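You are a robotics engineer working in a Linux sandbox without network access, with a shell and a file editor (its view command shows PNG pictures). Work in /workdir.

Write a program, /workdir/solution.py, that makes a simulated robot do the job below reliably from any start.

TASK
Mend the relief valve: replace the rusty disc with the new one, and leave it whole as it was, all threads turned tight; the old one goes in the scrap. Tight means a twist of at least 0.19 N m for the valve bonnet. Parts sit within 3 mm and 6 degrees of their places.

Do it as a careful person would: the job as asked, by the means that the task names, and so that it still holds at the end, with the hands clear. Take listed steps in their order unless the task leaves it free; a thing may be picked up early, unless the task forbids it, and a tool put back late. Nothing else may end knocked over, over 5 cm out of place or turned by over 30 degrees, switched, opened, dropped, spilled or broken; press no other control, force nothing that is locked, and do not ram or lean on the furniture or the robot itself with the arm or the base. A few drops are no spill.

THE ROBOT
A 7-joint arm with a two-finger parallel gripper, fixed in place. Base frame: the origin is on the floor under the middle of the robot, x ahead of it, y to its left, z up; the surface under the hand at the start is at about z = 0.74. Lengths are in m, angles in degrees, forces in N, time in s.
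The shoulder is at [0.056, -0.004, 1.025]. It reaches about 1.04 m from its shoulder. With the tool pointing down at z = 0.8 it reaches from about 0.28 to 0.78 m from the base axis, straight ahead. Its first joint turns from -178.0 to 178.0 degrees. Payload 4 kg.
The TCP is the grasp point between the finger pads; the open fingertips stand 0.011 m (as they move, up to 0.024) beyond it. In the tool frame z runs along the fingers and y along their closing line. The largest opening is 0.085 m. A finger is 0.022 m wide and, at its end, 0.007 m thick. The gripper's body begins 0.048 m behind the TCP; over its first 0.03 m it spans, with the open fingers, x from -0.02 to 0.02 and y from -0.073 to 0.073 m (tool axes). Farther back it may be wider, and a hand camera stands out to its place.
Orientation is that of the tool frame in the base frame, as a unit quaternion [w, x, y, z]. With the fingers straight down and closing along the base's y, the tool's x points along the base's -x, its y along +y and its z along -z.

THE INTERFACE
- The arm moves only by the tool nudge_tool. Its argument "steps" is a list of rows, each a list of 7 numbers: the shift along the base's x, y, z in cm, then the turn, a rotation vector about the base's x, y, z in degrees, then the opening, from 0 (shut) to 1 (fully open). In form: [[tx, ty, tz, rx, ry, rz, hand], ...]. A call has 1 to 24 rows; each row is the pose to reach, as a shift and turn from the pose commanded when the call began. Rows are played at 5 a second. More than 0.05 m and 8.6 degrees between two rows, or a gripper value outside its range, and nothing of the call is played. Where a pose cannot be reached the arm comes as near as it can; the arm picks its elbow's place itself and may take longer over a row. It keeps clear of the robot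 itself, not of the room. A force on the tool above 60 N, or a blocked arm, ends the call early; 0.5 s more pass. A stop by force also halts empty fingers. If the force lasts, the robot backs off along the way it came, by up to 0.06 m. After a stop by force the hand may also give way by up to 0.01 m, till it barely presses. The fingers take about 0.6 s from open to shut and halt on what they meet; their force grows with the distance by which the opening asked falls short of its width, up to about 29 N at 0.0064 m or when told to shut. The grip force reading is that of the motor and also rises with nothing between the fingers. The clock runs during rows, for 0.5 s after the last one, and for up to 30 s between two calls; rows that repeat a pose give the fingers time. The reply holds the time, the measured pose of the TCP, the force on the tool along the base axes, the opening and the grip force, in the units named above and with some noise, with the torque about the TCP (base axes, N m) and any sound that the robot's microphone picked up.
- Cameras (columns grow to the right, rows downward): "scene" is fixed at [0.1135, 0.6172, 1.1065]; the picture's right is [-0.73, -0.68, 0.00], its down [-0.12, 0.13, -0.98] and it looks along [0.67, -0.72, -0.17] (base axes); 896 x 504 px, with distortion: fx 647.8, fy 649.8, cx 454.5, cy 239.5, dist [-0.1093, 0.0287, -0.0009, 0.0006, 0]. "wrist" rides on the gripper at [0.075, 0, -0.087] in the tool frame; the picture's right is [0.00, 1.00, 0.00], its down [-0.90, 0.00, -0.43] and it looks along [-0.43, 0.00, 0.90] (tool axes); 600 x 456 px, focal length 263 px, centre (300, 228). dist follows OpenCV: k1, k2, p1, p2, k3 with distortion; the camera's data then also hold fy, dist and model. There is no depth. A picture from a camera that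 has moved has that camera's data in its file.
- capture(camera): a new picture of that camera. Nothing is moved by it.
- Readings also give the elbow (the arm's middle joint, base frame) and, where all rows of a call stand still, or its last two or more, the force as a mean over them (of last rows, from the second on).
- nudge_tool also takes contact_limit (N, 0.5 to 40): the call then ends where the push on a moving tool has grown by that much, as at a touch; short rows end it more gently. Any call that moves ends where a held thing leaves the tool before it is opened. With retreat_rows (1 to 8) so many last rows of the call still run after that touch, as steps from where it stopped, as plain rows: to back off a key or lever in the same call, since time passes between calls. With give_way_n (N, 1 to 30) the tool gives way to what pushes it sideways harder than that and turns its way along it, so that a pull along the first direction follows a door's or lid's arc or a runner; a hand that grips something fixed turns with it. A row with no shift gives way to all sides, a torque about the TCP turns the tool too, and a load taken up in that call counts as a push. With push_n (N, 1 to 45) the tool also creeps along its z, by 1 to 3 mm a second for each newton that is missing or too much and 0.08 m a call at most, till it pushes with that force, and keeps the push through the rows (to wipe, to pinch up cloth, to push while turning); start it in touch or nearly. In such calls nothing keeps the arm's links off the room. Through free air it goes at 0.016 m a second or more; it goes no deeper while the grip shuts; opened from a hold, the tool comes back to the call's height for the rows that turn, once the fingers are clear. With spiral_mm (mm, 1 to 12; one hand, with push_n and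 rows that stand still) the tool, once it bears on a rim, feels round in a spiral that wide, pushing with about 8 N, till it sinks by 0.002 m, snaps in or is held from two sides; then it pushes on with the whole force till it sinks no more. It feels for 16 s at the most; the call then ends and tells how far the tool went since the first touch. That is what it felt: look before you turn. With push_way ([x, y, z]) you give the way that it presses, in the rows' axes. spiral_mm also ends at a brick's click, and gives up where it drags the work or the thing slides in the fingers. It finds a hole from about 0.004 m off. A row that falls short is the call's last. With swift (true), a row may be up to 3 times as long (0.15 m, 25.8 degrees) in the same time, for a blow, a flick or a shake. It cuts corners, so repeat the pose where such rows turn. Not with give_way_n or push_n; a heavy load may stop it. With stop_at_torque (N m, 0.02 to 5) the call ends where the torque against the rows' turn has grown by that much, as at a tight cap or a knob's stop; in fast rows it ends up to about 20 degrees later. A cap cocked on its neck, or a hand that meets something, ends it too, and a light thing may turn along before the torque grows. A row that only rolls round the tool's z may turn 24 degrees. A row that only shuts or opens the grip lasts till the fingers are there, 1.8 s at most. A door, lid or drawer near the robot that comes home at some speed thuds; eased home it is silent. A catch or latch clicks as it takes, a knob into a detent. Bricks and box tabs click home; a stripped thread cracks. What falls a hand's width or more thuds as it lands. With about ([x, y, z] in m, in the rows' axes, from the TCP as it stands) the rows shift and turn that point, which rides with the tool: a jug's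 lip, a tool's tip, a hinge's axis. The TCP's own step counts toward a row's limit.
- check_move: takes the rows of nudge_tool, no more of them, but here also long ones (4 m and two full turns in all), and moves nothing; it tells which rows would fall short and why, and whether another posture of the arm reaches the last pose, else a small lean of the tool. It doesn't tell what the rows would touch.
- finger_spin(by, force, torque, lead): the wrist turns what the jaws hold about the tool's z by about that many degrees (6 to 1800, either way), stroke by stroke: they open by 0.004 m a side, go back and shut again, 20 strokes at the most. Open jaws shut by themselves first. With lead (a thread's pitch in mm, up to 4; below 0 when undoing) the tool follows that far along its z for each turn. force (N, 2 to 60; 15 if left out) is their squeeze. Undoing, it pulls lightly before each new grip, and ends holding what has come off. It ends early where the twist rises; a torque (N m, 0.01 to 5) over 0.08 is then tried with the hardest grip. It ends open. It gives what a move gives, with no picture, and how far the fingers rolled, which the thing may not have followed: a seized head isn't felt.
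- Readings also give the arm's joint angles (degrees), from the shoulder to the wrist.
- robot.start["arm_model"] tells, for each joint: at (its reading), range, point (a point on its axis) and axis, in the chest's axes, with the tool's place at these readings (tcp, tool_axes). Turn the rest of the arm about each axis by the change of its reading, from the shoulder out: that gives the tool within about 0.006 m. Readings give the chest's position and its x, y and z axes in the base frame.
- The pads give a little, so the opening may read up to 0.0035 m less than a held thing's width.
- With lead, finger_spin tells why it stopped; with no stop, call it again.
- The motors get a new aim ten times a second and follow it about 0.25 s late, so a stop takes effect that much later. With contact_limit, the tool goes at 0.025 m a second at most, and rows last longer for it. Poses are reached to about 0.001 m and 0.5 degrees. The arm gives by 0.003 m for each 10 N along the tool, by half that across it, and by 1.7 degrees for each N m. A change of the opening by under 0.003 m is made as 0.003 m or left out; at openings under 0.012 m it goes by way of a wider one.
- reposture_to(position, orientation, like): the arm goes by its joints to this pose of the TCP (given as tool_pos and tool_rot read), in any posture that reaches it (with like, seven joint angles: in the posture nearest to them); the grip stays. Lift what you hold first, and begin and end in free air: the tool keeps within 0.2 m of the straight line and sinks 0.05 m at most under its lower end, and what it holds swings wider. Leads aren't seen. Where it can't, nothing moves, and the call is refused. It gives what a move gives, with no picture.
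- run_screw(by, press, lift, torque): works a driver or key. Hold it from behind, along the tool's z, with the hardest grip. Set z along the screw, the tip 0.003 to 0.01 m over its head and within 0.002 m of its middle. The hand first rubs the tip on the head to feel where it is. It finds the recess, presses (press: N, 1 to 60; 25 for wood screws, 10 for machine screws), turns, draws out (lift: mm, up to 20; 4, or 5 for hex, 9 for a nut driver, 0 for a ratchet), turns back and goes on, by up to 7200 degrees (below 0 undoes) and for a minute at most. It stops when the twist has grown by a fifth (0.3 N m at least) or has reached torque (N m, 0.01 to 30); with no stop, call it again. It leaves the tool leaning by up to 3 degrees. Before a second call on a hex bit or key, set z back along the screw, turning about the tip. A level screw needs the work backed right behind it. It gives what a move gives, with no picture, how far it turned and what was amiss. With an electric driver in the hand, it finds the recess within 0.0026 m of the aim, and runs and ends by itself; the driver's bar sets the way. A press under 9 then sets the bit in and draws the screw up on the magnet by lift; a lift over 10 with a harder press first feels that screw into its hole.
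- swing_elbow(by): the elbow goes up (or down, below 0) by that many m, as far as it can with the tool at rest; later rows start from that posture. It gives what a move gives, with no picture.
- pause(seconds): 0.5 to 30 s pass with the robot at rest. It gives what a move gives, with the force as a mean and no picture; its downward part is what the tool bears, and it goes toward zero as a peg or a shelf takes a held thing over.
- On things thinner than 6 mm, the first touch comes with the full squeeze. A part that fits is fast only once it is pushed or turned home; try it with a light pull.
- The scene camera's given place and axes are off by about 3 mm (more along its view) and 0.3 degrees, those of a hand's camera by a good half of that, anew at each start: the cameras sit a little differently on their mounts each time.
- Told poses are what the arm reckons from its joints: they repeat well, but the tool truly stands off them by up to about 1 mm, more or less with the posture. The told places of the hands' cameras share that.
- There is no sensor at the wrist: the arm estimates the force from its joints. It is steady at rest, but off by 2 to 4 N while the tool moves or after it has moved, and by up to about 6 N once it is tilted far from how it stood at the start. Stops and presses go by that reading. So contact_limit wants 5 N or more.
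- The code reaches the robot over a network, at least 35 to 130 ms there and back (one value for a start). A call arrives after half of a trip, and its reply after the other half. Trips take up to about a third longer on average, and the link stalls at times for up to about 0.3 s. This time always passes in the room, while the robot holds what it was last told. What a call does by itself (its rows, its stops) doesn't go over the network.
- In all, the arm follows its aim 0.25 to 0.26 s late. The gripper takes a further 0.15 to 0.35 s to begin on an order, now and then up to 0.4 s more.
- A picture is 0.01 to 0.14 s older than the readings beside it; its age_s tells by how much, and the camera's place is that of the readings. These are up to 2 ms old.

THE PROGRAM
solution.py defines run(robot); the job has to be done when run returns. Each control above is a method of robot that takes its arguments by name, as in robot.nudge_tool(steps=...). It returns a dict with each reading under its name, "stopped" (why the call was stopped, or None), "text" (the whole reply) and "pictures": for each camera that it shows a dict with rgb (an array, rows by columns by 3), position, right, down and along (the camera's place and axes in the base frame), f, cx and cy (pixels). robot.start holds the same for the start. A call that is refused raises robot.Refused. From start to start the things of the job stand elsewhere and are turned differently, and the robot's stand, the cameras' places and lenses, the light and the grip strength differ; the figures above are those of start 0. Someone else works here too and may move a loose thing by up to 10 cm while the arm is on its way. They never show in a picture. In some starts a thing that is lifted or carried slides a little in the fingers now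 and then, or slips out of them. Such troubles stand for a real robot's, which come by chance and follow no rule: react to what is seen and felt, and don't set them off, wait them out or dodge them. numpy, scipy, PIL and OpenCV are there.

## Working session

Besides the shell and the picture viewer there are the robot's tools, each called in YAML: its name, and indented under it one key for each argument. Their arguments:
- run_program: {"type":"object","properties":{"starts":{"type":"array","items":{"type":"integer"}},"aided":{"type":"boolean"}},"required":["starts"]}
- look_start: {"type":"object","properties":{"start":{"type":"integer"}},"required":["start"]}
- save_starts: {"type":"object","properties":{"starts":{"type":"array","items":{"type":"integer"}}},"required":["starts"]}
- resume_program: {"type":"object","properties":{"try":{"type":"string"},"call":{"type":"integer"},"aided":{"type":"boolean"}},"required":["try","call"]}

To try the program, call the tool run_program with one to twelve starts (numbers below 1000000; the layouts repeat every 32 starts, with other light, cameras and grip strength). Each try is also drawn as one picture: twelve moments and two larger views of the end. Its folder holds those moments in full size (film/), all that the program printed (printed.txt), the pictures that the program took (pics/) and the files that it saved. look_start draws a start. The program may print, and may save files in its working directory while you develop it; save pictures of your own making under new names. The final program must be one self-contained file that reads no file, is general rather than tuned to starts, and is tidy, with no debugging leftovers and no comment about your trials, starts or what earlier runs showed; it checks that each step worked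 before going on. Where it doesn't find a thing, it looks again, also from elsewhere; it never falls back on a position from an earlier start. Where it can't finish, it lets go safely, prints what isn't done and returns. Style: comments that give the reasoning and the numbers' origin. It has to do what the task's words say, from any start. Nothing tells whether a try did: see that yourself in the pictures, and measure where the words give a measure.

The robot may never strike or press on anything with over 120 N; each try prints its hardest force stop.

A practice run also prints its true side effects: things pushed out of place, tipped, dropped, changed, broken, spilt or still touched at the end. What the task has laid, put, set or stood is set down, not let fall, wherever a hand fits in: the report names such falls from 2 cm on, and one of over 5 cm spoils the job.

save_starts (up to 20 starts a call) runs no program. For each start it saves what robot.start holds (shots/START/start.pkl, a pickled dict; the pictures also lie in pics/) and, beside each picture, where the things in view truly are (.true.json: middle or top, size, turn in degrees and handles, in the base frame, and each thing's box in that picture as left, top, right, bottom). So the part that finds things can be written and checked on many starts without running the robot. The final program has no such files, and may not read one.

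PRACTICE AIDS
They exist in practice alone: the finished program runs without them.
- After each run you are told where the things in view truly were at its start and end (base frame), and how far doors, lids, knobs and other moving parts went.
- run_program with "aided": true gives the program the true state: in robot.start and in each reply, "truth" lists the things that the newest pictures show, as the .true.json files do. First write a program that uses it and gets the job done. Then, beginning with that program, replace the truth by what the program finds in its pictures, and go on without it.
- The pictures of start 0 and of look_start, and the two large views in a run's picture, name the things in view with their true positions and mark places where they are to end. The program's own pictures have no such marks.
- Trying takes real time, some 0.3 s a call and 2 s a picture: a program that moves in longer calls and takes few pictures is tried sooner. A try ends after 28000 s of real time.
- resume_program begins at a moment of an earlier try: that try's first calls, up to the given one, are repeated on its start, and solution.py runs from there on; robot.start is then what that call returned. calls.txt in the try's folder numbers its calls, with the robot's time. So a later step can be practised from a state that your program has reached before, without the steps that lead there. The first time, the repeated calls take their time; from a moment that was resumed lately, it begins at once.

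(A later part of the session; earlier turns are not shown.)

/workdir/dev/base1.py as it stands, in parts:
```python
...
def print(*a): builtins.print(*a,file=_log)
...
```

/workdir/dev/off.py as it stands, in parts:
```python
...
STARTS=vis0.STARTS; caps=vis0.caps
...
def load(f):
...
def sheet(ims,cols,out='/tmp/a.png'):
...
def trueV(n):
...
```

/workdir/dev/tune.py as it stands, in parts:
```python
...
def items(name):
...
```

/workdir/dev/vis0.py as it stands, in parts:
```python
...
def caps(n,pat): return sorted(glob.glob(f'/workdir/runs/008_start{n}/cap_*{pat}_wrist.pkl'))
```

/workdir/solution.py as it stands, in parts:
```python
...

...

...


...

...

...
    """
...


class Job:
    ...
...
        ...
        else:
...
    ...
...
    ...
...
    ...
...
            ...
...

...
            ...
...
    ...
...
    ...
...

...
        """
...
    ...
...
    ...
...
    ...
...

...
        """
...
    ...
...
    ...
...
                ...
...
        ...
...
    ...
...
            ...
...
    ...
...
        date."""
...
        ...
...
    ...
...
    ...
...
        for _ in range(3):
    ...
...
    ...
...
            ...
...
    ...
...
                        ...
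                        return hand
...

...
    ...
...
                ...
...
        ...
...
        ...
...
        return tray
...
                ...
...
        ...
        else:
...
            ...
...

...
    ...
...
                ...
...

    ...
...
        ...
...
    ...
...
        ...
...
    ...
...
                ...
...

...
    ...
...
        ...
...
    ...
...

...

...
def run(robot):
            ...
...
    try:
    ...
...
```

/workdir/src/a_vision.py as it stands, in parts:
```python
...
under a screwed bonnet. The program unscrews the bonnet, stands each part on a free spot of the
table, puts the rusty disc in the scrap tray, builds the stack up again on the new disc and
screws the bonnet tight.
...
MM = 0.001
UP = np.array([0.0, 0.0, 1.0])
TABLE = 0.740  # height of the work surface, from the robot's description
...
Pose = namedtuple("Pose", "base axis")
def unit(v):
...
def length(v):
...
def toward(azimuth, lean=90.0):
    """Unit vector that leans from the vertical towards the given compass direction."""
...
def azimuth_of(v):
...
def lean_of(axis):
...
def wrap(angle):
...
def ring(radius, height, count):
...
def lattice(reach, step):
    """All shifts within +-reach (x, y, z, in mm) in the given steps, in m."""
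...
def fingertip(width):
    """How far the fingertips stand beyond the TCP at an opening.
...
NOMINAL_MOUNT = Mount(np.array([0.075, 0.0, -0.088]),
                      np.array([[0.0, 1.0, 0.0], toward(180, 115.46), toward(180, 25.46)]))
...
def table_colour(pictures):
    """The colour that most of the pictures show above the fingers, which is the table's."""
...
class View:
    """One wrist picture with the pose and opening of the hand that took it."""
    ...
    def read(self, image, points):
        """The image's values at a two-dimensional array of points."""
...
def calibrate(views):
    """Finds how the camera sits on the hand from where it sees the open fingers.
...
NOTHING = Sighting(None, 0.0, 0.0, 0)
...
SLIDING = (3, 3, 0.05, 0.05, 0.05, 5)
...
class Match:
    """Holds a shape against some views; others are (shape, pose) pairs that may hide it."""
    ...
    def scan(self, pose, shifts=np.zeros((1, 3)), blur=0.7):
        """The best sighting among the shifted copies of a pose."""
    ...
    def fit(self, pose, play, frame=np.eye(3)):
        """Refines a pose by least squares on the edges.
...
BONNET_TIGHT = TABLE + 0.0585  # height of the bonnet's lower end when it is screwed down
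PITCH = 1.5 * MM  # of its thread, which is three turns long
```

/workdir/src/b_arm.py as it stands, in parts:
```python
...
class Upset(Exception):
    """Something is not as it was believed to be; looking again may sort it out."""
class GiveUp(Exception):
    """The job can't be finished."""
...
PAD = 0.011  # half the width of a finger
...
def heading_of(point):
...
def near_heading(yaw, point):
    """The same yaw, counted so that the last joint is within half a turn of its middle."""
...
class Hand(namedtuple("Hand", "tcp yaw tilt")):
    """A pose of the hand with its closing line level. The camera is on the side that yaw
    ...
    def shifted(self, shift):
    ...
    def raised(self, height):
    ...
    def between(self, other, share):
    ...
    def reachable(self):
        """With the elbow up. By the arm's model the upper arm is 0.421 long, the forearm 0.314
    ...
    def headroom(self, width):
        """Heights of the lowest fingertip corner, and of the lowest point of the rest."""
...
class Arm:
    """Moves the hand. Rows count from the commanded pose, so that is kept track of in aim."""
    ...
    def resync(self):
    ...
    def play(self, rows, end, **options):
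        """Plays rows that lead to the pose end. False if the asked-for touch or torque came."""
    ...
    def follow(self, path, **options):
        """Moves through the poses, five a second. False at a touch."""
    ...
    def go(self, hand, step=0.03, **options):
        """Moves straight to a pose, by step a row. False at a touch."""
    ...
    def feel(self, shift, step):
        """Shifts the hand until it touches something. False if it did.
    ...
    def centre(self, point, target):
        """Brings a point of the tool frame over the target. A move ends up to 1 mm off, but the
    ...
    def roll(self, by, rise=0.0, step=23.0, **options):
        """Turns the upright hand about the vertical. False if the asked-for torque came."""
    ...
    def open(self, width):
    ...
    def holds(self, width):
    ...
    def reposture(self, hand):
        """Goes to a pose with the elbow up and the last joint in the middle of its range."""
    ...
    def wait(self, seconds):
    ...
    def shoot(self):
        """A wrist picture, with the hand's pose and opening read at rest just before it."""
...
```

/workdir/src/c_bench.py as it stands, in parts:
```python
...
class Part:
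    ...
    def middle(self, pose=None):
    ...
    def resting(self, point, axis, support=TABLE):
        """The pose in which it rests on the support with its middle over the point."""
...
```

```bash
cd /workdir && cat > src/d_job.py <<'E'


# --------------------------------------------------------------------------------------------
# The job
# --------------------------------------------------------------------------------------------

class Grip(namedtuple("Grip", "yaw tilt pinch height width spare")):
    """The point at that height on the part's axis comes to lie at pinch in the tool frame.
    width is the part's there, and the fingers come open by spare more."""

    def hand(self, pose):
        hand = Hand(pose.base + self.height * pose.axis, self.yaw, self.tilt)
        return hand.shifted(-hand.axes @ self.pinch)


# A part in the hand: its pose in the tool frame and the grip that it was taken with.
Hold = namedtuple("Hold", "part pose grip")


def pinch_point(width, limits):
    """The point farthest inside the pads that keeps their corners off what is below.

    limits are pairs of a tilt of the hand and the room below the pinched point at that tilt.
    Gives the point in the tool frame and its distance from the pads' edges, or None.
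    """
    aside = np.arange(-8.5, 8.6, 0.5) * MM
    depth = np.full(len(aside), 18 * MM)  # the middle of the pads
    for tilt, room in limits:
        sin, cos = np.sin(np.radians(tilt)), np.cos(np.radians(tilt))
        depth = np.minimum(depth, (room - PAD * abs(sin) - aside * sin) / cos)
    inside = np.minimum(PAD - np.abs(aside), depth)
    best = np.argmax(inside - 0.3 * np.abs(aside))
    if inside[best] < 2.2 * MM:
        best = np.argmax(inside)
    if inside[best] < 2.2 * MM:
        return None
    return np.array([aside[best], 0, fingertip(width) - depth[best]]), inside[best]


class Job:
    def __init__(self, robot):
        self.arm, self.bench = Arm(robot), Bench()
        self.hold = None
        self.white = self.mount = None

    # ---- looking ----

    def look(self):
        return View(*self.arm.shoot(), self.white, self.mount)

    def survey(self):
        """Looks the table over from above the card's height and finds valve, tray and disc."""
        arm, bench, shots = self.arm, self.bench, []
        arm.go(arm.aim.raised(max(1.12 - arm.tcp[2], 0)))
        for x, sides in ((0.53, (-0.15, 0.25)), (0.45, (0.45, -0.4)), (0.6, (-0.05, 0.12))):
            # Tilted by 30 degrees the camera sees the far half of the table, by 5 the near one.
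            for y, tilt in zip(np.repeat(sides, 2), (5, 30, 30, 5)):
                hand = Hand(np.array([x, y, 1.12]), 0.5 * heading_of(np.array([x, y, 0])), tilt)
                if shots:
                    arm.go(hand)
                else:
                    arm.reposture(hand)
                shots.append(arm.shoot())
            self.white = table_colour([shot[0]["rgb"] for shot in shots])
            views = [View(*shot, self.white, NOMINAL_MOUNT) for shot in shots]
            self.mount = calibrate(views)
            bench.valve, bench.tray = bench.find_valve(views), bench.find_tray(views)
            if bench.valve is not None and bench.tray is not None:
                break
        else:
            raise GiveUp("the valve or the scrap tray was not found")
        bench.map_table(views)
        self.close_valve()
        self.search(bench.new, views)

    def close_valve(self):
        """Notes that the old parts are in the valve, under the screwed-down bonnet."""
        bench = self.bench
        for part in [bench.rusty, *bench.stack]:
            part.pose, part.found = bench.seat_of(part), True
        bench.bonnet.pose = Pose(bench.valve + (BONNET_TIGHT - TABLE) * UP, UP)
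        bench.bonnet.found = True

    def look_at(self, point, distance, aside):
        """Two views of a point from that far along the fingers, from its left and right."""
        views, posts = [], self.bench.posts()
        for side in (aside, -aside):
            for tilt in range(0 if distance < 0.2 else 15, 60, 5):
                hand = Hand(point, heading_of(point), tilt)
                hand = hand.shifted(hand.axes @ [0, side, -distance])
                hand = hand.raised(max(self.lift_needed(hand, posts, 0), 0))
                if hand.reachable():
                    self.travel(hand)
                    views.append(self.look())
                    break
        return views

    def search(self, part, views=None):
        """Finds a part and how it lies: first around its last place, then all over the table."""
        bench = self.bench
        part.found = False
        last = bench.valve if part.pose is None else part.middle() * [1, 1, 0] + TABLE * UP
        places = [last, last] + [np.array([x, y, TABLE]) for x, y in (
            (0.55, 0.05), (0.75, 0.3), (0.45, 0.45), (0.45, -0.35), (0.75, -0.2), (0.8, 0.05))]
        for k, place in enumerate(places):
            views = views or self.look_at(place, 0.17 if k == 1 else 0.27, 0.07)
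            for sighting in bench.candidates(part, views)[:2]:
                close = self.look_at(part.middle(sighting.pose), 0.11, 0.05)
                pose = bench.identify(part, close, sighting.pose)
                if pose:
                    part.pose, part.found = pose, True
                    return
            views = None
        raise GiveUp(f"the {part.name} was not found")

    def sight(self, part, reach):
        """Corrects the part's place on its support from one view; it may be off by reach mm."""
        match = self.bench.match(part, [self.look()])
        rough = match.scan(part.pose, lattice((reach, reach, 0), 0.6))
        sighting = match.fit(rough.pose, SLIDING) if rough.pose else NOTHING
        if not sighting.good:
            part.found = False
            raise Upset(f"the {part.name} is not where it was")
        part.pose = sighting.pose

    # ---- moving about ----

    def held_pose(self, hand=None):
        tcp, axes = (hand.tcp, hand.axes) if hand else (self.arm.tcp, self.arm.tool)
        return Pose(tcp + axes @ self.hold.pose.base, axes @ self.hold.pose.axis)

    def lift_needed(self, hand, posts, floor):
        """How much higher the hand has to be to pass 20 mm beside or 10 mm above the posts,
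        and floor above the table, with what it holds."""
        balls = hand.balls(self.arm.width)
        if self.hold:
            points = self.hold.part.points(self.held_pose(hand))
            balls = np.vstack([balls, np.column_stack([points, np.zeros(len(points))])])
        beside, above = heights_over(balls, posts)
        short = np.where(beside < balls[:, 3:] + 0.02, balls[:, 3:] + 0.01 - above, -1.0)
        return max(short.max(), (TABLE + floor + balls[:, 3] - balls[:, 2]).max())

    def travel(self, goal):
        """Goes up, over everything on the way, and down to the goal.

        The empty hand stays above the tallest loose part, wherever that may have been moved.
        A part is carried low, so that it wouldn't fall far, but with 25 mm more over loose
        things in case it slides down in the fingers.
        """
        arm, start = self.arm, self.arm.aim
        posts = self.bench.posts(self.hold and self.hold.part)
        posts[np.linalg.norm(posts[:, :2] - self.bench.valve[:2], axis=1) > 0.01, 3] += 0.025
        way = length((goal.tcp - start.tcp)[:2])
        turn = np.hypot(goal.yaw - start.yaw, goal.tilt - start.tilt)
        step = 0.015 if self.hold else 0.03
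        count = int(max(way / step, turn / 6)) + 1
        path = [start.between(goal, k / count) for k in range(count + 1)]
        floor = 0.045 if self.hold else 0.135
        need = np.array([hand.tcp[2] + self.lift_needed(hand, posts, floor) for hand in path])
        need[[0, -1]] = np.maximum(need[[0, -1]], [start.tcp[2], goal.tcp[2]])
        # One hump without dips, and with slopes that one row can climb.
        need = np.minimum(np.maximum.accumulate(need), np.maximum.accumulate(need[::-1])[::-1])
        apart = np.abs(np.subtract.outer(np.arange(count + 1), np.arange(count + 1)))
        need = (need - step * apart).max(1)
        path = [hand.raised(z - hand.tcp[2]) for hand, z in zip(path, need)]
        if need[0] > start.tcp[2] + MM:
            arm.go(path[0], step)
        arm.follow(path[1:])
        if need[-1] > goal.tcp[2] + MM:
            arm.go(goal, step)

    # ---- choosing grips ----

    def rate(self, part, pose, grip, posts):
        """The gap that a grip leaves around the hand, or None if the arm can't take it there."""
        hand = grip.hand(pose)
        if not (hand.reachable() and hand.raised(max(0.91 - hand.tcp[2], 0.02)).reachable()):
            return None
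        opening = grip.width + grip.spare
        return min(clearance(hand.balls(opening), posts),
                   hand.headroom(opening)[1] - part.support(pose))

    def top_grip(self, part, ends):
        """The grip from above with the most room around it and the least tilt, with which the
        arm also reaches the poses in ends."""
        height, floor, width = part.top
        posts, rated = self.bench.posts(part), []
        in_valve = self.bench.in_valve(part)
        for tilt in range(0, 45, 5):
            pinch = pinch_point(width, [(tilt, height - floor)])
            if not pinch:
                break
            grip = Grip(0, tilt, pinch[0], height, width, 0.022)
            if not all(grip._replace(yaw=heading_of(end.base)).hand(end).reachable()
                       for end in ends):
                continue
            for turn in [0] if in_valve else range(-120, 121, 15):
                for spare in (0.022, 0.012):
                    grip = grip._replace(yaw=heading_of(part.pose.base) + turn, spare=spare)
                    gap = self.rate(part, part.pose, grip, posts)
                    if gap is not None:
                        room = 0 if in_valve else min(gap, 0.008) + 0.2 * min(gap, 0.025)
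                        rated.append((room + 0.2 * spare - (tilt + abs(turn) / 10) * 0.1 * MM, grip))
        return max(rated, key=lambda r: r[0], default=(0, None))[1]

    def side_grip(self, part, pose, lean):
        """The best grip for turning a fallen part to a lean, and the gap that it leaves.

        The fingers close across the part's axis, so tilting the hand turns it. The hand can't
        lie flat on the table, so a quarter turn is shared between picking and putting.
        """
        height, width = part.side
        now, posts, best = lean_of(pose.axis), self.bench.posts(part), (-1.0, None, -1.0)
        after = part.resting(pose.base, toward(0, lean))
        rooms = [part.middle(p)[2] - part.support(p) - 1.2 * MM for p in (pose, after)]
        for turn in (0, 180) if 3 < now < 177 else range(0, 360, 30):
            yaw = near_heading(azimuth_of(pose.axis) + turn, pose.base)
            for sign in {0: [1], 180: [-1]}[turn] if 3 < now < 177 else (1, -1):
                for tilt in range(-60, 61, 3):
                    end = tilt + sign * (now - lean)
                    pinch = abs(end) < 65 and pinch_point(width, zip((tilt, end), rooms))
                    if not pinch:
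                        continue
                    for spare in (0.022, 0.012):
                        grip = Grip(yaw, tilt, pinch[0], height, width, spare)
                        gap = self.rate(part, pose, grip, posts)
                        if gap is None:
                            break
                        put = grip._replace(tilt=end).hand(after)
                        gap = min(gap, put.headroom(width + spare)[1] - TABLE)
                        score = (min(gap, 0.008) + 0.1 * min(gap, 0.02) + 0.1 * spare
                                 + 0.5 * min(pinch[1], 0.006) - abs(tilt + end) * 0.005 * MM)
                        best = max(best, (score, grip, gap), key=lambda b: b[0])
        return best[1:]

    def better_leans(self, part, pose):
        """The leans worth turning a part to, best first: upright, then on its side."""
        return [lean for lean in part.rests[:2] if lean == 0 or lean < lean_of(pose.axis) - 20]

    def turning_grip(self, part, pose):
        """A grip that brings a fallen part nearer to upright, if there is room for one."""
        for lean in self.better_leans(part, pose):
            grip, gap = self.side_grip(part, pose, lean)
            if gap > 4 * MM:
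                return grip
        return None

    # ---- picking and putting ----

    def approach(self, part, grip):
        """Brings the open fingers around a part, looking on the way and when they are there."""
        arm = self.arm
        opening = grip.width + grip.spare
        arm.open(opening)
        hand = grip.hand(part.pose)
        top = part.points(part.pose)[:, 2].max()
        rise = max(top + 0.015 - hand.headroom(opening)[0], 0.035)
        self.travel(hand.raised(rise))
        self.sight(part, 12)
        arm.go(grip.hand(part.pose).raised(rise))
        # Stopping 3 mm early keeps the fingertips off the table until the last look is done.
        if not arm.feel(-(rise - 3 * MM) * UP, 0.005):
            if arm.tcp[2] > hand.tcp[2] + 6 * MM:
                part.found = False
                raise Upset("the fingers met something on their way down")
        self.sight(part, 8)
        hand = grip.hand(part.pose)
        if abs((hand.tcp - arm.tcp) @ arm.tool[:, 1]) > grip.spare / 2:
            raise Upset(f"the {part.name} is no longer between the fingers")
        arm.feel(hand.tcp - arm.tcp, 0.0015)
        arm.centre(grip.pinch, part.pose.base + grip.height * part.pose.axis)

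    def pick(self, part, grip):
        """Takes a part and notes how it sits in the hand while it still rests on its support."""
        arm = self.arm
        if grip is None:
            raise GiveUp(f"the {part.name} is out of reach")
        self.approach(part, grip)
        if not arm.grip(grip.width):
            part.found = False
            part.ghosts = [part.middle()] if self.bench.in_valve(part) else []
            raise Upset(f"the fingers did not close on the {part.name}")
        self.sight(part, 3)
        base, axis = part.pose
        self.hold = Hold(part, Pose((base - arm.tcp) @ arm.tool, axis @ arm.tool), grip)
        arm.go(arm.aim.raised(0.01), 0.003)

    def check_hold(self):
        """Looks at the part in the hand. False if it has slid; the hold is then brought up to
        date."""
        arm, (part, pose, grip) = self.arm, self.hold
        view = self.look()
        if arm.width < arm.opening + 2 * MM:
            raise Upset(f"the {part.name} has left the hand")
        match, expected = self.bench.match(part, [view]), self.held_pose()
        same = match.fit(expected, SLIDING)
        if same.good and length(same.pose.base - expected.base) < 1.2 * MM:
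            return True
        # The pads leave it free to slide between them and to swing about the closing line.
        pinch, rough = arm.tcp + arm.tool @ grip.pinch, []
        shifts = lattice((8, 0, 6), 1) @ arm.tool.T
        for swing in range(-60, 61, 3):
            turn = Rotation.from_rotvec(swing * arm.tool[:, 1], degrees=True)
            for slide in np.arange(0, 0.06, 0.012):
                base = pinch + turn.apply(expected.base - pinch - slide * UP)
                rough.append(match.scan(Pose(base, turn.apply(expected.axis)), shifts, 1.2))
        rough = sorted((s for s in rough if s.pose), key=lambda s: -s.merit)[:5]
        best = max((match.fit(s.pose, (3, 0.3, 3, 0.1, 4, 0.1), arm.tool) for s in rough),
                   key=lambda s: s.merit, default=NOTHING)
        if best.good:
            pose = Pose((best.pose.base - arm.tcp) @ arm.tool, best.pose.axis @ arm.tool)
            self.hold = self.hold._replace(pose=pose)
        return False

    def hand_for(self, point, lean=0.0, turn=0.0, support=TABLE):
        """The pose of the hand that rests the held part at a lean, with its middle over point.
        turn is the hand's yaw from pointing away from the robot."""
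        part, (base, axis), _ = self.hold
        upright = np.degrees(np.arctan2(axis[0], -axis[2]))
        tilt = min((wrap(upright - lean), wrap(upright + lean)), key=abs)
        hand = Hand(np.zeros(3), heading_of(point) + turn, tilt)
        rest = part.resting(point, hand.axes @ axis, support)
        return hand.shifted(rest.base - hand.axes @ base)

    def lift_clear(self):
        """Draws the held part straight up until it is clear of all that is below it."""
        for _ in range(3):
            posts = self.bench.posts(self.hold.part)
            self.arm.go(self.arm.aim.raised(max(self.lift_needed(self.arm.aim, posts, 0.03), 0)),
                        0.012)
            if self.check_hold():
                return

    def let_go(self):
        """Opens the fingers and looks whether the part stays as it was put."""
        part, _, grip = self.hold
        part.pose, self.hold = self.held_pose(), None
        self.arm.open(grip.width + grip.spare)
        return part

    def set_down(self, hand, support):
        """Lowers the held part until it bears, from a little above the pose hand, and lets go."""
        arm = self.arm
        if arm.feel((hand.tcp[2] + 5 * MM - arm.tcp[2]) * UP, 0.005):
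            if arm.feel(-0.012 * UP, 0.0015):
                raise Upset("the part met nothing where it should bear")
        part = self.let_go()
        if abs(part.support() - support) < 4 * MM:
            part.pose = part.resting(part.middle(), part.pose.axis, support)
        self.sight(part, 5)

    def plan_set_aside(self):
        """Where and how to put the held part down: upright if the grip allows, else so that
        the next grip can turn it further."""
        part, _, grip = self.hold
        now = self.held_pose()
        as_it_is = min(part.rests, key=lambda rest: abs(rest - lean_of(now.axis)))
        posts, spots = self.bench.posts(part), self.bench.spots(part)
        opening = grip.width + grip.spare
        for lean in self.better_leans(part, now) + [as_it_is]:
            hand = self.hand_for(spots[0], lean)
            corner, rest = hand.headroom(grip.width)
            if corner < TABLE - MM or rest < TABLE + MM:
                continue
            for spot in spots[::1 if lean == 0 else 7]:
                for turn in (0, 45, -45, 90, -90, 135, -135):
                    hand = self.hand_for(spot, lean, turn)
                    if (hand.reachable() and hand.raised(max(0.92 - hand.tcp[2], 0.05)).reachable()
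                            and clearance(hand.balls(opening), posts) > 0.015
                            and (lean == 0 or self.turning_grip(part, self.held_pose(hand)))):
                        return hand
        raise GiveUp(f"there is no place to put the {part.name} down")

    def set_aside(self):
        """Puts the held part on a free spot of the table."""
        self.lift_clear()
        for _ in range(3):
            hand = self.plan_set_aside()
            self.travel(hand.raised(0.04))
            if self.check_hold():
                break
            self.lift_clear()
        self.set_down(hand, TABLE)

    def scrap(self):
        """Stands the held part in the middle of the tray, which may have been moved."""
        bench = self.bench
        self.lift_clear()
        for rise in (0.09, 0.04):
            for _ in range(4):
                hand = self.hand_for(bench.tray[0], support=TRAY_FLOOR)
                if not hand.raised(rise).reachable():
                    raise Upset("the tray can't be reached with this grip")
                self.travel(hand.raised(rise))
                aimed_at, bench.tray = bench.tray[0], self.refind_tray()
                if bench.in_tray(aimed_at, 0.045):
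                    break
        if not self.check_hold():
            raise Upset("the rusty disc has slid in the fingers")
        self.set_down(hand, TRAY_FLOOR)

    def refind_tray(self):
        bench = self.bench
        tray = (bench.find_tray([self.look()])
                or bench.find_tray(self.look_at(bench.tray[0], 0.27, 0.07)))
        if not tray:
            raise GiveUp("the scrap tray is gone")
        return tray

    def insert(self):
        """Lowers the held part onto its seat in the valve."""
        arm, bench, part = self.arm, self.bench, self.hold.part
        seat = bench.seat_of(part).base
        seated = self.hand_for(seat, support=part.seat)
        if not bench.in_valve(part):
            above = seated.raised(self.lift_needed(seated, bench.posts(part), 0))
            # The last stretch is felt along, in case the part hangs lower than it did.
            side = (part.shape.radius + 0.035) * unit((arm.tcp - above.tcp) * [1, 1, 0])
            self.travel(above.shifted(side))
            if not arm.feel(-side, 0.005):
                arm.go(above.shifted(side), 0.01)
                raise Upset(f"the {part.name} touched the valve from the side")
        if not self.check_hold():
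            raise Upset(f"the {part.name} has slid in the fingers")
        # Where it catches on an edge, try around: first by a little more than a plate's play.
        tries = [np.zeros(3), *ring(0.7 * MM, 0, 4), *ring(1.4 * MM, 0, 8), *ring(2.2 * MM, 0, 8)]
        best, lowest = np.zeros(3), np.inf
        while tries:
            offset = best + tries.pop(0)
            arm.centre(self.hold.pose.base, seat + offset)
            arm.feel((seat[2] - 3 * MM - self.held_pose().base[2]) * UP, 0.0015)
            gap = self.held_pose().base[2] - seat[2]
            if gap < 1.5 * MM:
                break
            if gap < lowest - 3 * MM:
                lowest = gap
                if not self.check_hold():
                    raise Upset(f"the {part.name} has slid in the fingers")
            arm.go(arm.aim.raised(3 * MM))
        else:
            raise Upset(f"the {part.name} does not go in")
        self.let_go()
        part.pose = bench.seat_of(part)
        self.sight(part, 3)
        if bench.off_axis(part.pose.base) > 2.5 * MM:
            part.found = False
            raise Upset(f"the {part.name} does not sit right")

    def recover(self, part):
        """After an upset: keep what is still held, else free the hand and let things settle."""
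        arm = self.arm
        if self.hold and arm.width > arm.opening + 2 * MM:
            return
        if self.hold:
            part.pose, part.found, self.hold = self.held_pose(), False, None
        arm.open(max(arm.width, part.top[2]) + 0.012)
        arm.wait(2.0)

    def bring(self, part, goal):
        """Brings a part to the "table", the "tray" or the "valve", whatever happens on the way."""
        bench = self.bench
        for _ in range(16):
            try:
                if self.hold:
                    self.set_aside()
                if not part.found:
                    self.search(part)
                upright = lean_of(part.pose.axis) < 3 or bench.in_valve(part)
                standing = upright and abs(part.support() - TABLE) < MM
                if goal == "table" and standing and bench.off_axis(part.pose.base) > 0.09:
                    return
                if goal == "tray" and bench.in_tray(part.middle()) and part.support() < TRAY_RIM:
                    return
                if not upright:
                    self.pick(part, self.turning_grip(part, part.pose)
                              or self.side_grip(part, part.pose, lean_of(part.pose.axis))[0])
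                    self.set_aside()
                    continue
                ends = [Pose(bench.valve + 0.17 * UP, UP)]
                if part.shape.height > 0.1 and part is not bench.bonnet:
                    ends = [Pose(bench.valve + 0.11 * UP, UP)]
                if goal == "tray":
                    ends.append(Pose(bench.tray[0] + 0.09 * UP, UP))
                grip = self.top_grip(part, ends)
                direct = grip and (standing or bench.in_valve(part))
                self.pick(part, grip or self.top_grip(part, []))
                if goal == "valve" and direct:
                    return self.insert()
                if goal == "tray" and direct:
                    self.scrap()
                else:
                    self.set_aside()
            except Upset:
                self.recover(part)
        raise GiveUp(f"the {part.name} could not be brought to the {goal}")

    # ---- the thread ----

    def straddle_bonnet(self):
        """Puts the open hand upright around the bonnet on the valve."""
        bonnet = self.bench.bonnet
        grip = self.top_grip(bonnet, [Pose(bonnet.pose.base + 0.07 * UP, UP)])
        if grip is None:
            raise GiveUp("the valve is out of reach")
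        self.approach(bonnet, grip)
        self.arm.go(grip._replace(tilt=0).hand(bonnet.pose), 0.01)
        return grip

    def leave_bonnet(self, grip):
        arm, bonnet = self.arm, self.bench.bonnet
        arm.open(grip.width + grip.spare)
        arm.roll(grip.yaw - arm.aim.yaw)
        above = grip.hand(bonnet.pose).raised(0.075)
        arm.go(above, 0.02)
        arm.reposture(above)

    def stroke(self, grip, by, **options):
        """Turns the bonnet with a new grip, following its thread. Gives the angle turned."""
        arm = self.arm
        arm.open(grip.width + 0.016)
        arm.roll(grip.yaw - by / 2 - arm.aim.yaw)
        arm.centre(np.zeros(3), self.bench.valve)
        if not arm.grip(grip.width):
            raise Upset("the fingers did not close on the bonnet")
        start = arm.aim.yaw
        arm.roll(by, PITCH * by / 360, **options)
        return arm.aim.yaw - start

    def unscrew(self):
        """Turns the bonnet off its thread and leaves it sitting loose."""
        arm, bench = self.arm, self.bench
        grip = self.straddle_bonnet()
        bench.valve = bench.bonnet.pose.base * [1, 1, 0] + TABLE * UP
        self.close_valve()
        # Four strokes make the thread's three turns and 20 degrees more.
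        for k in range(10):
            self.stroke(grip, 275 if k < 4 else 120)
            if k >= 3 and self.comes_up():
                bench.bonnet.pose = bench.seat_of(bench.bonnet)
                return self.leave_bonnet(grip)
        raise GiveUp("the bonnet does not come off")

    def comes_up(self):
        """A light pull: 5 mm of the arm's give are 17 N, and a free bonnet follows the hand."""
        arm = self.arm
        start, height = arm.aim, arm.tcp[2]
        try:
            arm.go(start.raised(5 * MM), 0.002)
        except Upset:
            return True
        free = arm.tcp[2] - height > 3.2 * MM
        arm.go(start, 0.002)
        return free

    def screw_on(self):
        """Turns the bonnet down its thread until it is tight. False if it ran wrong."""
        arm, bonnet = self.arm, self.bench.bonnet
        grip = self.straddle_bonnet()
        turned = 0.0
        while turned < 1500:
            # 0.3 N m leaves a margin over the 0.19 asked for. The stop comes late in fast rows,
            # so the last turn goes slower.
            step = -self.stroke(grip, -275, step=23 if turned < 700 else 13, stop_at_torque=0.3)
            turned += step
            if step < 274:
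                break
        arm.read(arm.robot.finger_spin(by=180, force=30, torque=0.3, lead=PITCH / MM))
        arm.resync()
        tight = "rose to the torque" in arm.text and 900 < turned < 1500
        bonnet.pose = Pose(self.bench.valve + (BONNET_TIGHT - TABLE) * UP, UP)
        self.leave_bonnet(grip)
        return tight

    # ---- the whole ----

    def steps(self):
        """The job as a list of what is to be done and the call that does it."""
        bench = self.bench
        steps = [("find the valve, the new disc and the tray", self.survey, ()),
                 ("unscrew the bonnet", self.unscrew, ())]
        steps += [(f"take off the {part.name}", self.bring, (part, "table"))
                  for part in [bench.bonnet, *bench.stack[::-1]]]
        steps.append(("put the rusty disc in the scrap", self.bring, (bench.rusty, "tray")))
        steps += [(f"fit the {part.name}", self.bring, (part, "valve"))
                  for part in [bench.new, *bench.stack, bench.bonnet]]
        return steps + [("tighten the bonnet", self.tighten, ())]

    def tighten(self):
        if not self.screw_on():
            raise GiveUp("the bonnet did not come tight")

    def withdraw(self):
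        """Sets down whatever is held and takes the hand up, clear of everything."""
        arm = self.arm
        try:
            if self.hold:
                self.set_aside()
        except (Upset, GiveUp):
            if self.hold:
                arm.feel(-0.2 * UP, 0.003)
                self.let_go()
        if arm.opening < arm.width - 2 * MM:
            arm.open(arm.width + 0.016)
        arm.go(arm.aim.raised(max(0.95 - arm.tcp[2], 0)))


def run(robot):
    job = Job(robot)
    steps = job.steps()
    try:
        while steps:
            _, step, arguments = steps[0]
            step(*arguments)
            steps.pop(0)
        print("The valve has its new disc and is tight; the rusty disc is in the scrap.")
    except (GiveUp, Upset, robot.Refused) as reason:
        print(f"Stopped: {reason}. Not done: {'; '.join(name for name, _, _ in steps)}.")
    try:
        job.withdraw()
    except (Upset, robot.Refused) as reason:
        print(f"The hand could not be taken clear: {reason}.")
E
cat > dev/harness.py <<'E'


# ===================== DEV HARNESS (not part of the final program) =====================
import pickle as _pk, time as _time, traceback as _tb, builtins as _bi
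np.set_printoptions(precision=4, suppress=True, linewidth=250)
_log = open('log.txt', 'w', buffering=1)
_S = dict(depth=0, clock=0.0, n=0, job=None, events=[], truth={})
def _L(*a): _bi.print('%6.1f' % _S['clock'], '  ' * _S['depth'], *a, file=_log)
def _fmt(x):
    if isinstance(x, Part): return x.name
    if isinstance(x, Sighting): return 'S(%s e%.2f c%.2f n%d m%.1f)' % (_fmt(x.pose), x.edges, x.colour, x.count, x.merit)
    if isinstance(x, Pose): return 'P(%s lean %.1f az %.0f)' % (np.round(x.base, 4), lean_of(x.axis), azimuth_of(x.axis))
    if isinstance(x, Hand): return 'H(%s %.0f %.1f)' % (np.round(x.tcp, 4), x.yaw, x.tilt)
    if isinstance(x, Grip): return 'G(yaw %.0f tilt %.0f pinch %s spare %.0f)' % (x.yaw, x.tilt, np.round(x.pinch * 1e3, 1), x.spare * 1e3)
    if isinstance(x, View): return 'v%d' % getattr(x, 'no', -1)
    if isinstance(x, (list, tuple)): return '[' + ', '.join(_fmt(y) for y in x[:6]) + ']'
    if isinstance(x, float): return '%.4f' % x
    return str(x)
def _trace(cls, name, quiet=False):
    f = getattr(cls, name)
    def g(self, *a, **k):
        if not quiet: _L('>', name, *[_fmt(x) for x in a])
        _S['depth'] += 1; t0 = _time.process_time()
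        try: r = f(self, *a, **k)
        except (Upset, GiveUp) as e:
            if not hasattr(e, 'told'):
                e.told = True; _L('!!', type(e).__name__, name, e); _S['events'].append('%.0f %s' % (_S['clock'], str(e)[:48]))
            raise
        finally: _S['depth'] -= 1
        if quiet or r is not None: _L('<', name, *([_fmt(x) for x in a] if quiet else []), '=', _fmt(r), 'cpu %.1f' % (_time.process_time() - t0))
        return r
    setattr(cls, name, g)
for _n in 'survey search approach pick check_hold lift_clear set_down set_aside scrap insert recover bring unscrew screw_on stroke comes_up withdraw travel look_at'.split(): _trace(Job, _n)
for _n in 'top_grip plan_set_aside let_go'.split(): _trace(Job, _n, True)
for _n in 'find_valve find_tray candidates identify'.split(): _trace(Bench, _n, True)
_fit = Match.fit
def _fit2(self, pose, play, *a):
    r = _fit(self, pose, play, *a)
    if play is SLIDING: _L('fit', _fmt(self.views), _fmt(r), 'moved', np.round((r.pose.base - pose.base) * 1e3, 1) if r.pose else None)
    return r
Match.fit = _fit2
_vinit = View.__init__
def _vinit2(self, picture, *a): _vinit(self, picture, *a); self.no = picture.get('no', -1)
View.__init__ = _vinit2
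_shoot = Arm.shoot
def _shoot2(self):
    r = _shoot(self); _S['n'] += 1; r[0]['no'] = _S['n']; job = _S['job']; b = job.bench
    _pk.dump(dict(shot=({k: v for k, v in r[0].items()}, *r[1:]), white=job.white, mount=job.mount and tuple(job.mount), truth=_S.get('last_truth'),
                  valve=b.valve, tray=b.tray, parts={p.name: (p.pose and tuple(p.pose), p.found) for p in b.parts},
                  hold=job.hold and (job.hold.part.name, tuple(job.hold.pose), tuple(job.hold.grip))), open('v%03d.pkl' % _S['n'], 'wb'))
    _L('view', _S['n'], r[1], 'w %.4f' % r[3])
    return r
Arm.shoot = _shoot2
_jinit = Job.__init__
def _jinit2(self, robot): _jinit(self, robot); _S['job'] = self
Job.__init__ = _jinit2
_STD = ('clock', 'tool_pos', 'tool_rot', 'contact_force', 'moment', 'grip_width', 'grip_force', 'joint angles', 'elbow', 'chest position', 'chest axes', "joints allow a turn about the tool's z of", 'mean force')
class _Proxy:
    def __init__(s, r): s._r = r; s.start = r.start; s.Refused = r.Refused
    def __getattr__(s, n):
        def call(**k):
            r = getattr(s._r, n)(**k)
            if 'truth' in r and n == 'capture':
                _S['last_truth'] = r['truth']
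                for t in r['truth']:
                    key = t['name'] + str(t.get('tilt', 0) > 90); new = (t.get('centre') or t.get('top'), t.get('tilt'))
                    if _S['truth'].get(key) != new: _L('   truth', t['name'], *new)
                    _S['truth'][key] = new
            if 'tool_pos' in r:
                _S['clock'] = r['clock']
                extra = [x[:150] for x in r['text'].split('\n') if x.split(':')[0] not in _STD]
                if n != 'pause' or extra:
                    _L('.', n[:5], len(k.get('steps', ())), 'G' if 'contact_limit' in k else '', r['tool_pos'], 'F', r['contact_force'], 'Mz', r['moment'][2], 'w', r['grip_width'], 'J', [round(j) for j in r['joint angles']], *extra)
            return r
        return call
_run = run
def run(robot):
    try: _run(_Proxy(robot))
    except Exception: _L(_tb.format_exc()); _bi.print('CRASH', _tb.format_exc()[-400:])
    _bi.print('t=%.0f views=%d' % (_S['clock'], _S['n']), _S['events'])
E
cat > dev/build.sh <<'E'
#!/bin/bash
# build.sh [extra files...] : solution.py = program (+ dev extras)
cd /workdir && cat src/a_vision.py src/b_arm.py src/c_bench.py src/d_job.py "$@" > solution.py && python3 -m py_compile solution.py && wc -l solution.py
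E
chmod +x dev/build.sh && dev/build.sh && sed -i "s#exec(open('/workdir/src/a_vision.py').read())#exec(''.join(open('/workdir/src/'+f).read() for f in ('a_vision.py','b_arm.py','c_bench.py','d_job.py')))#" dev/off.py && cat > /tmp/t.py <<'E'
exec(open('/workdir/dev/off.py').read())
ims=[]
for n in STARTS:
    vs=[load(f) for f in caps(n,'')[:4]]; T={t['name']:t for v in vs for t in v.truth}
    b=Bench(); t0=time.time(); b.valve=b.find_valve(vs); b.tray=b.find_tray(vs); b.map_table(vs); t1=time.time()
    j=Job.__new__(Job); j.bench=b; j.close_valve()
    c=b.candidates(b.new,vs); t2=time.time()
    print(n,'V err',(b.valve[:2]-trueV(n))*1e3,'tray',b.tray[0][:2]-T['scrap']['top'][:2] if 'scrap' in T else None,b.tray[1],'t %.1f %.1f'%(t1-t0,t2-t1),T['new disc']['centre'][:2],[(s.pose.base.round(3).tolist(),round(lean_of(s.pose.axis)),round(s.edges,2),round(s.colour,2),round(s.merit,1)) for s in c[:3]])
    im=np.zeros(GROUND.shape,np.uint8); im[b.table]=60; im[b.room>0]=110; im[b.room>0.05]=150
    im=cv2.resize(im,None,fx=2,fy=2,interpolation=0)
    def uv(p): return (int((p[1]+0.8)/CELL*2),int((p[0]-0.15)/CELL*2))
    for p in b.posts(): cv2.circle(im,uv(p),int(p[2]/CELL*2),(255,int(min(255,(p[3]-TABLE)*900)),0),1)
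    if c: cv2.circle(im,uv(c[0].pose.base),5,(0,255,255),-1)
    cv2.circle(im,uv(b.spots(b.bonnet)[0]),5,(0,255,0),-1)
    im=im[::-1,::-1].copy(); cv2.putText(im,str(n),(5,20),0,0.7,(255,255,255),2); ims.append(im)
sheet(ims,3)
E
python3 /tmp/t.py 2>&1 | sed 's/np.float[0-9]*//g'
```

```text
1581 solution.py
Still running in the background as job /tmp/bash_jobs.1000/fe5c3bc6f120 (pid 2993).
```

View /tmp/a.png

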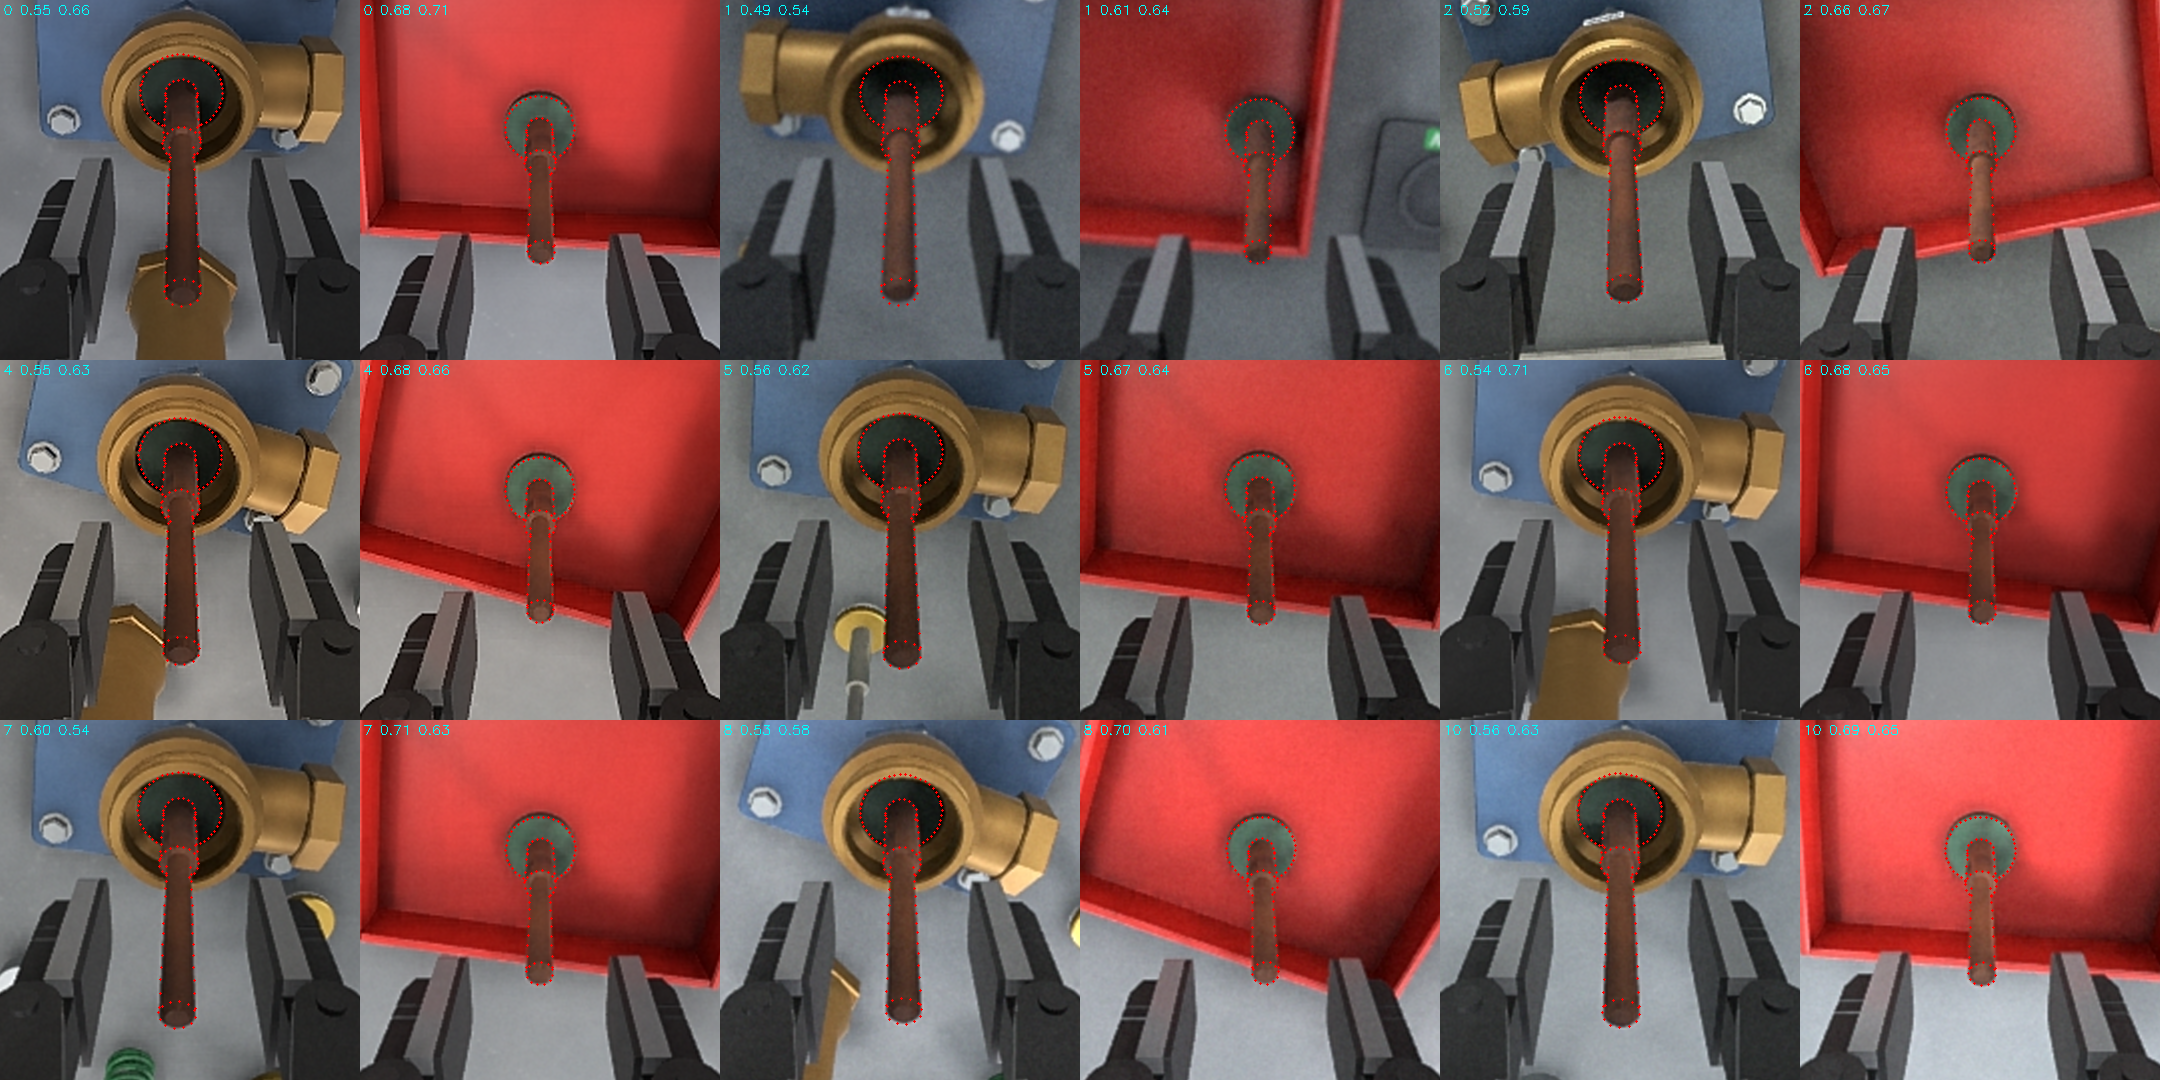

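```bash
cd /workdir; JOB=/tmp/bash_jobs.1000/fe5c3bc6f120; cat $JOB/stdout | tail -40; cat $JOB/stderr | tail; ls $JOB; cat $JOB/rc; ps aux | grep python | head; cat /tmp/t.py
```

```text
1581 solution.py
pid
stderr
stdout
waiter
agent     3149  0.0  0.0   4320  2644 ?        S    21:19   0:00 grep python
exec(open('/workdir/dev/off.py').read())
ims=[]
for n in STARTS:
    vs=[load(f) for f in caps(n,'')[:4]]; T={t['name']:t for v in vs for t in v.truth}
    b=Bench(); t0=time.time(); b.valve=b.find_valve(vs); b.tray=b.find_tray(vs); b.map_table(vs); t1=time.time()
    j=Job.__new__(Job); j.bench=b; j.close_valve()
    c=b.candidates(b.new,vs); t2=time.time()
    print(n,'V err',(b.valve[:2]-trueV(n))*1e3,'tray',b.tray[0][:2]-T['scrap']['top'][:2] if 'scrap' in T else None,b.tray[1],'t %.1f %.1f'%(t1-t0,t2-t1),T['new disc']['centre'][:2],[(s.pose.base.round(3).tolist(),round(lean_of(s.pose.axis)),round(s.edges,2),round(s.colour,2),round(s.merit,1)) for s in c[:3]])
    im=np.zeros(GROUND.shape,np.uint8); im[b.table]=60; im[b.room>0]=110; im[b.room>0.05]=150
    im=cv2.resize(im,None,fx=2,fy=2,interpolation=0)
    def uv(p): return (int((p[1]+0.8)/CELL*2),int((p[0]-0.15)/CELL*2))
    for p in b.posts(): cv2.circle(im,uv(p),int(p[2]/CELL*2),(255,int(min(255,(p[3]-TABLE)*900)),0),1)
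    if c: cv2.circle(im,uv(c[0].pose.base),5,(0,255,255),-1)
    cv2.circle(im,uv(b.spots(b.bonnet)[0]),5,(0,255,0),-1)
    im=im[::-1,::-1].copy(); cv2.putText(im,str(n),(5,20),0,0.7,(255,255,255),2); ims.append(im)
sheet(ims,3)cat: /tmp/bash_jobs.1000/fe5c3bc6f120/rc: No such file or directory
```

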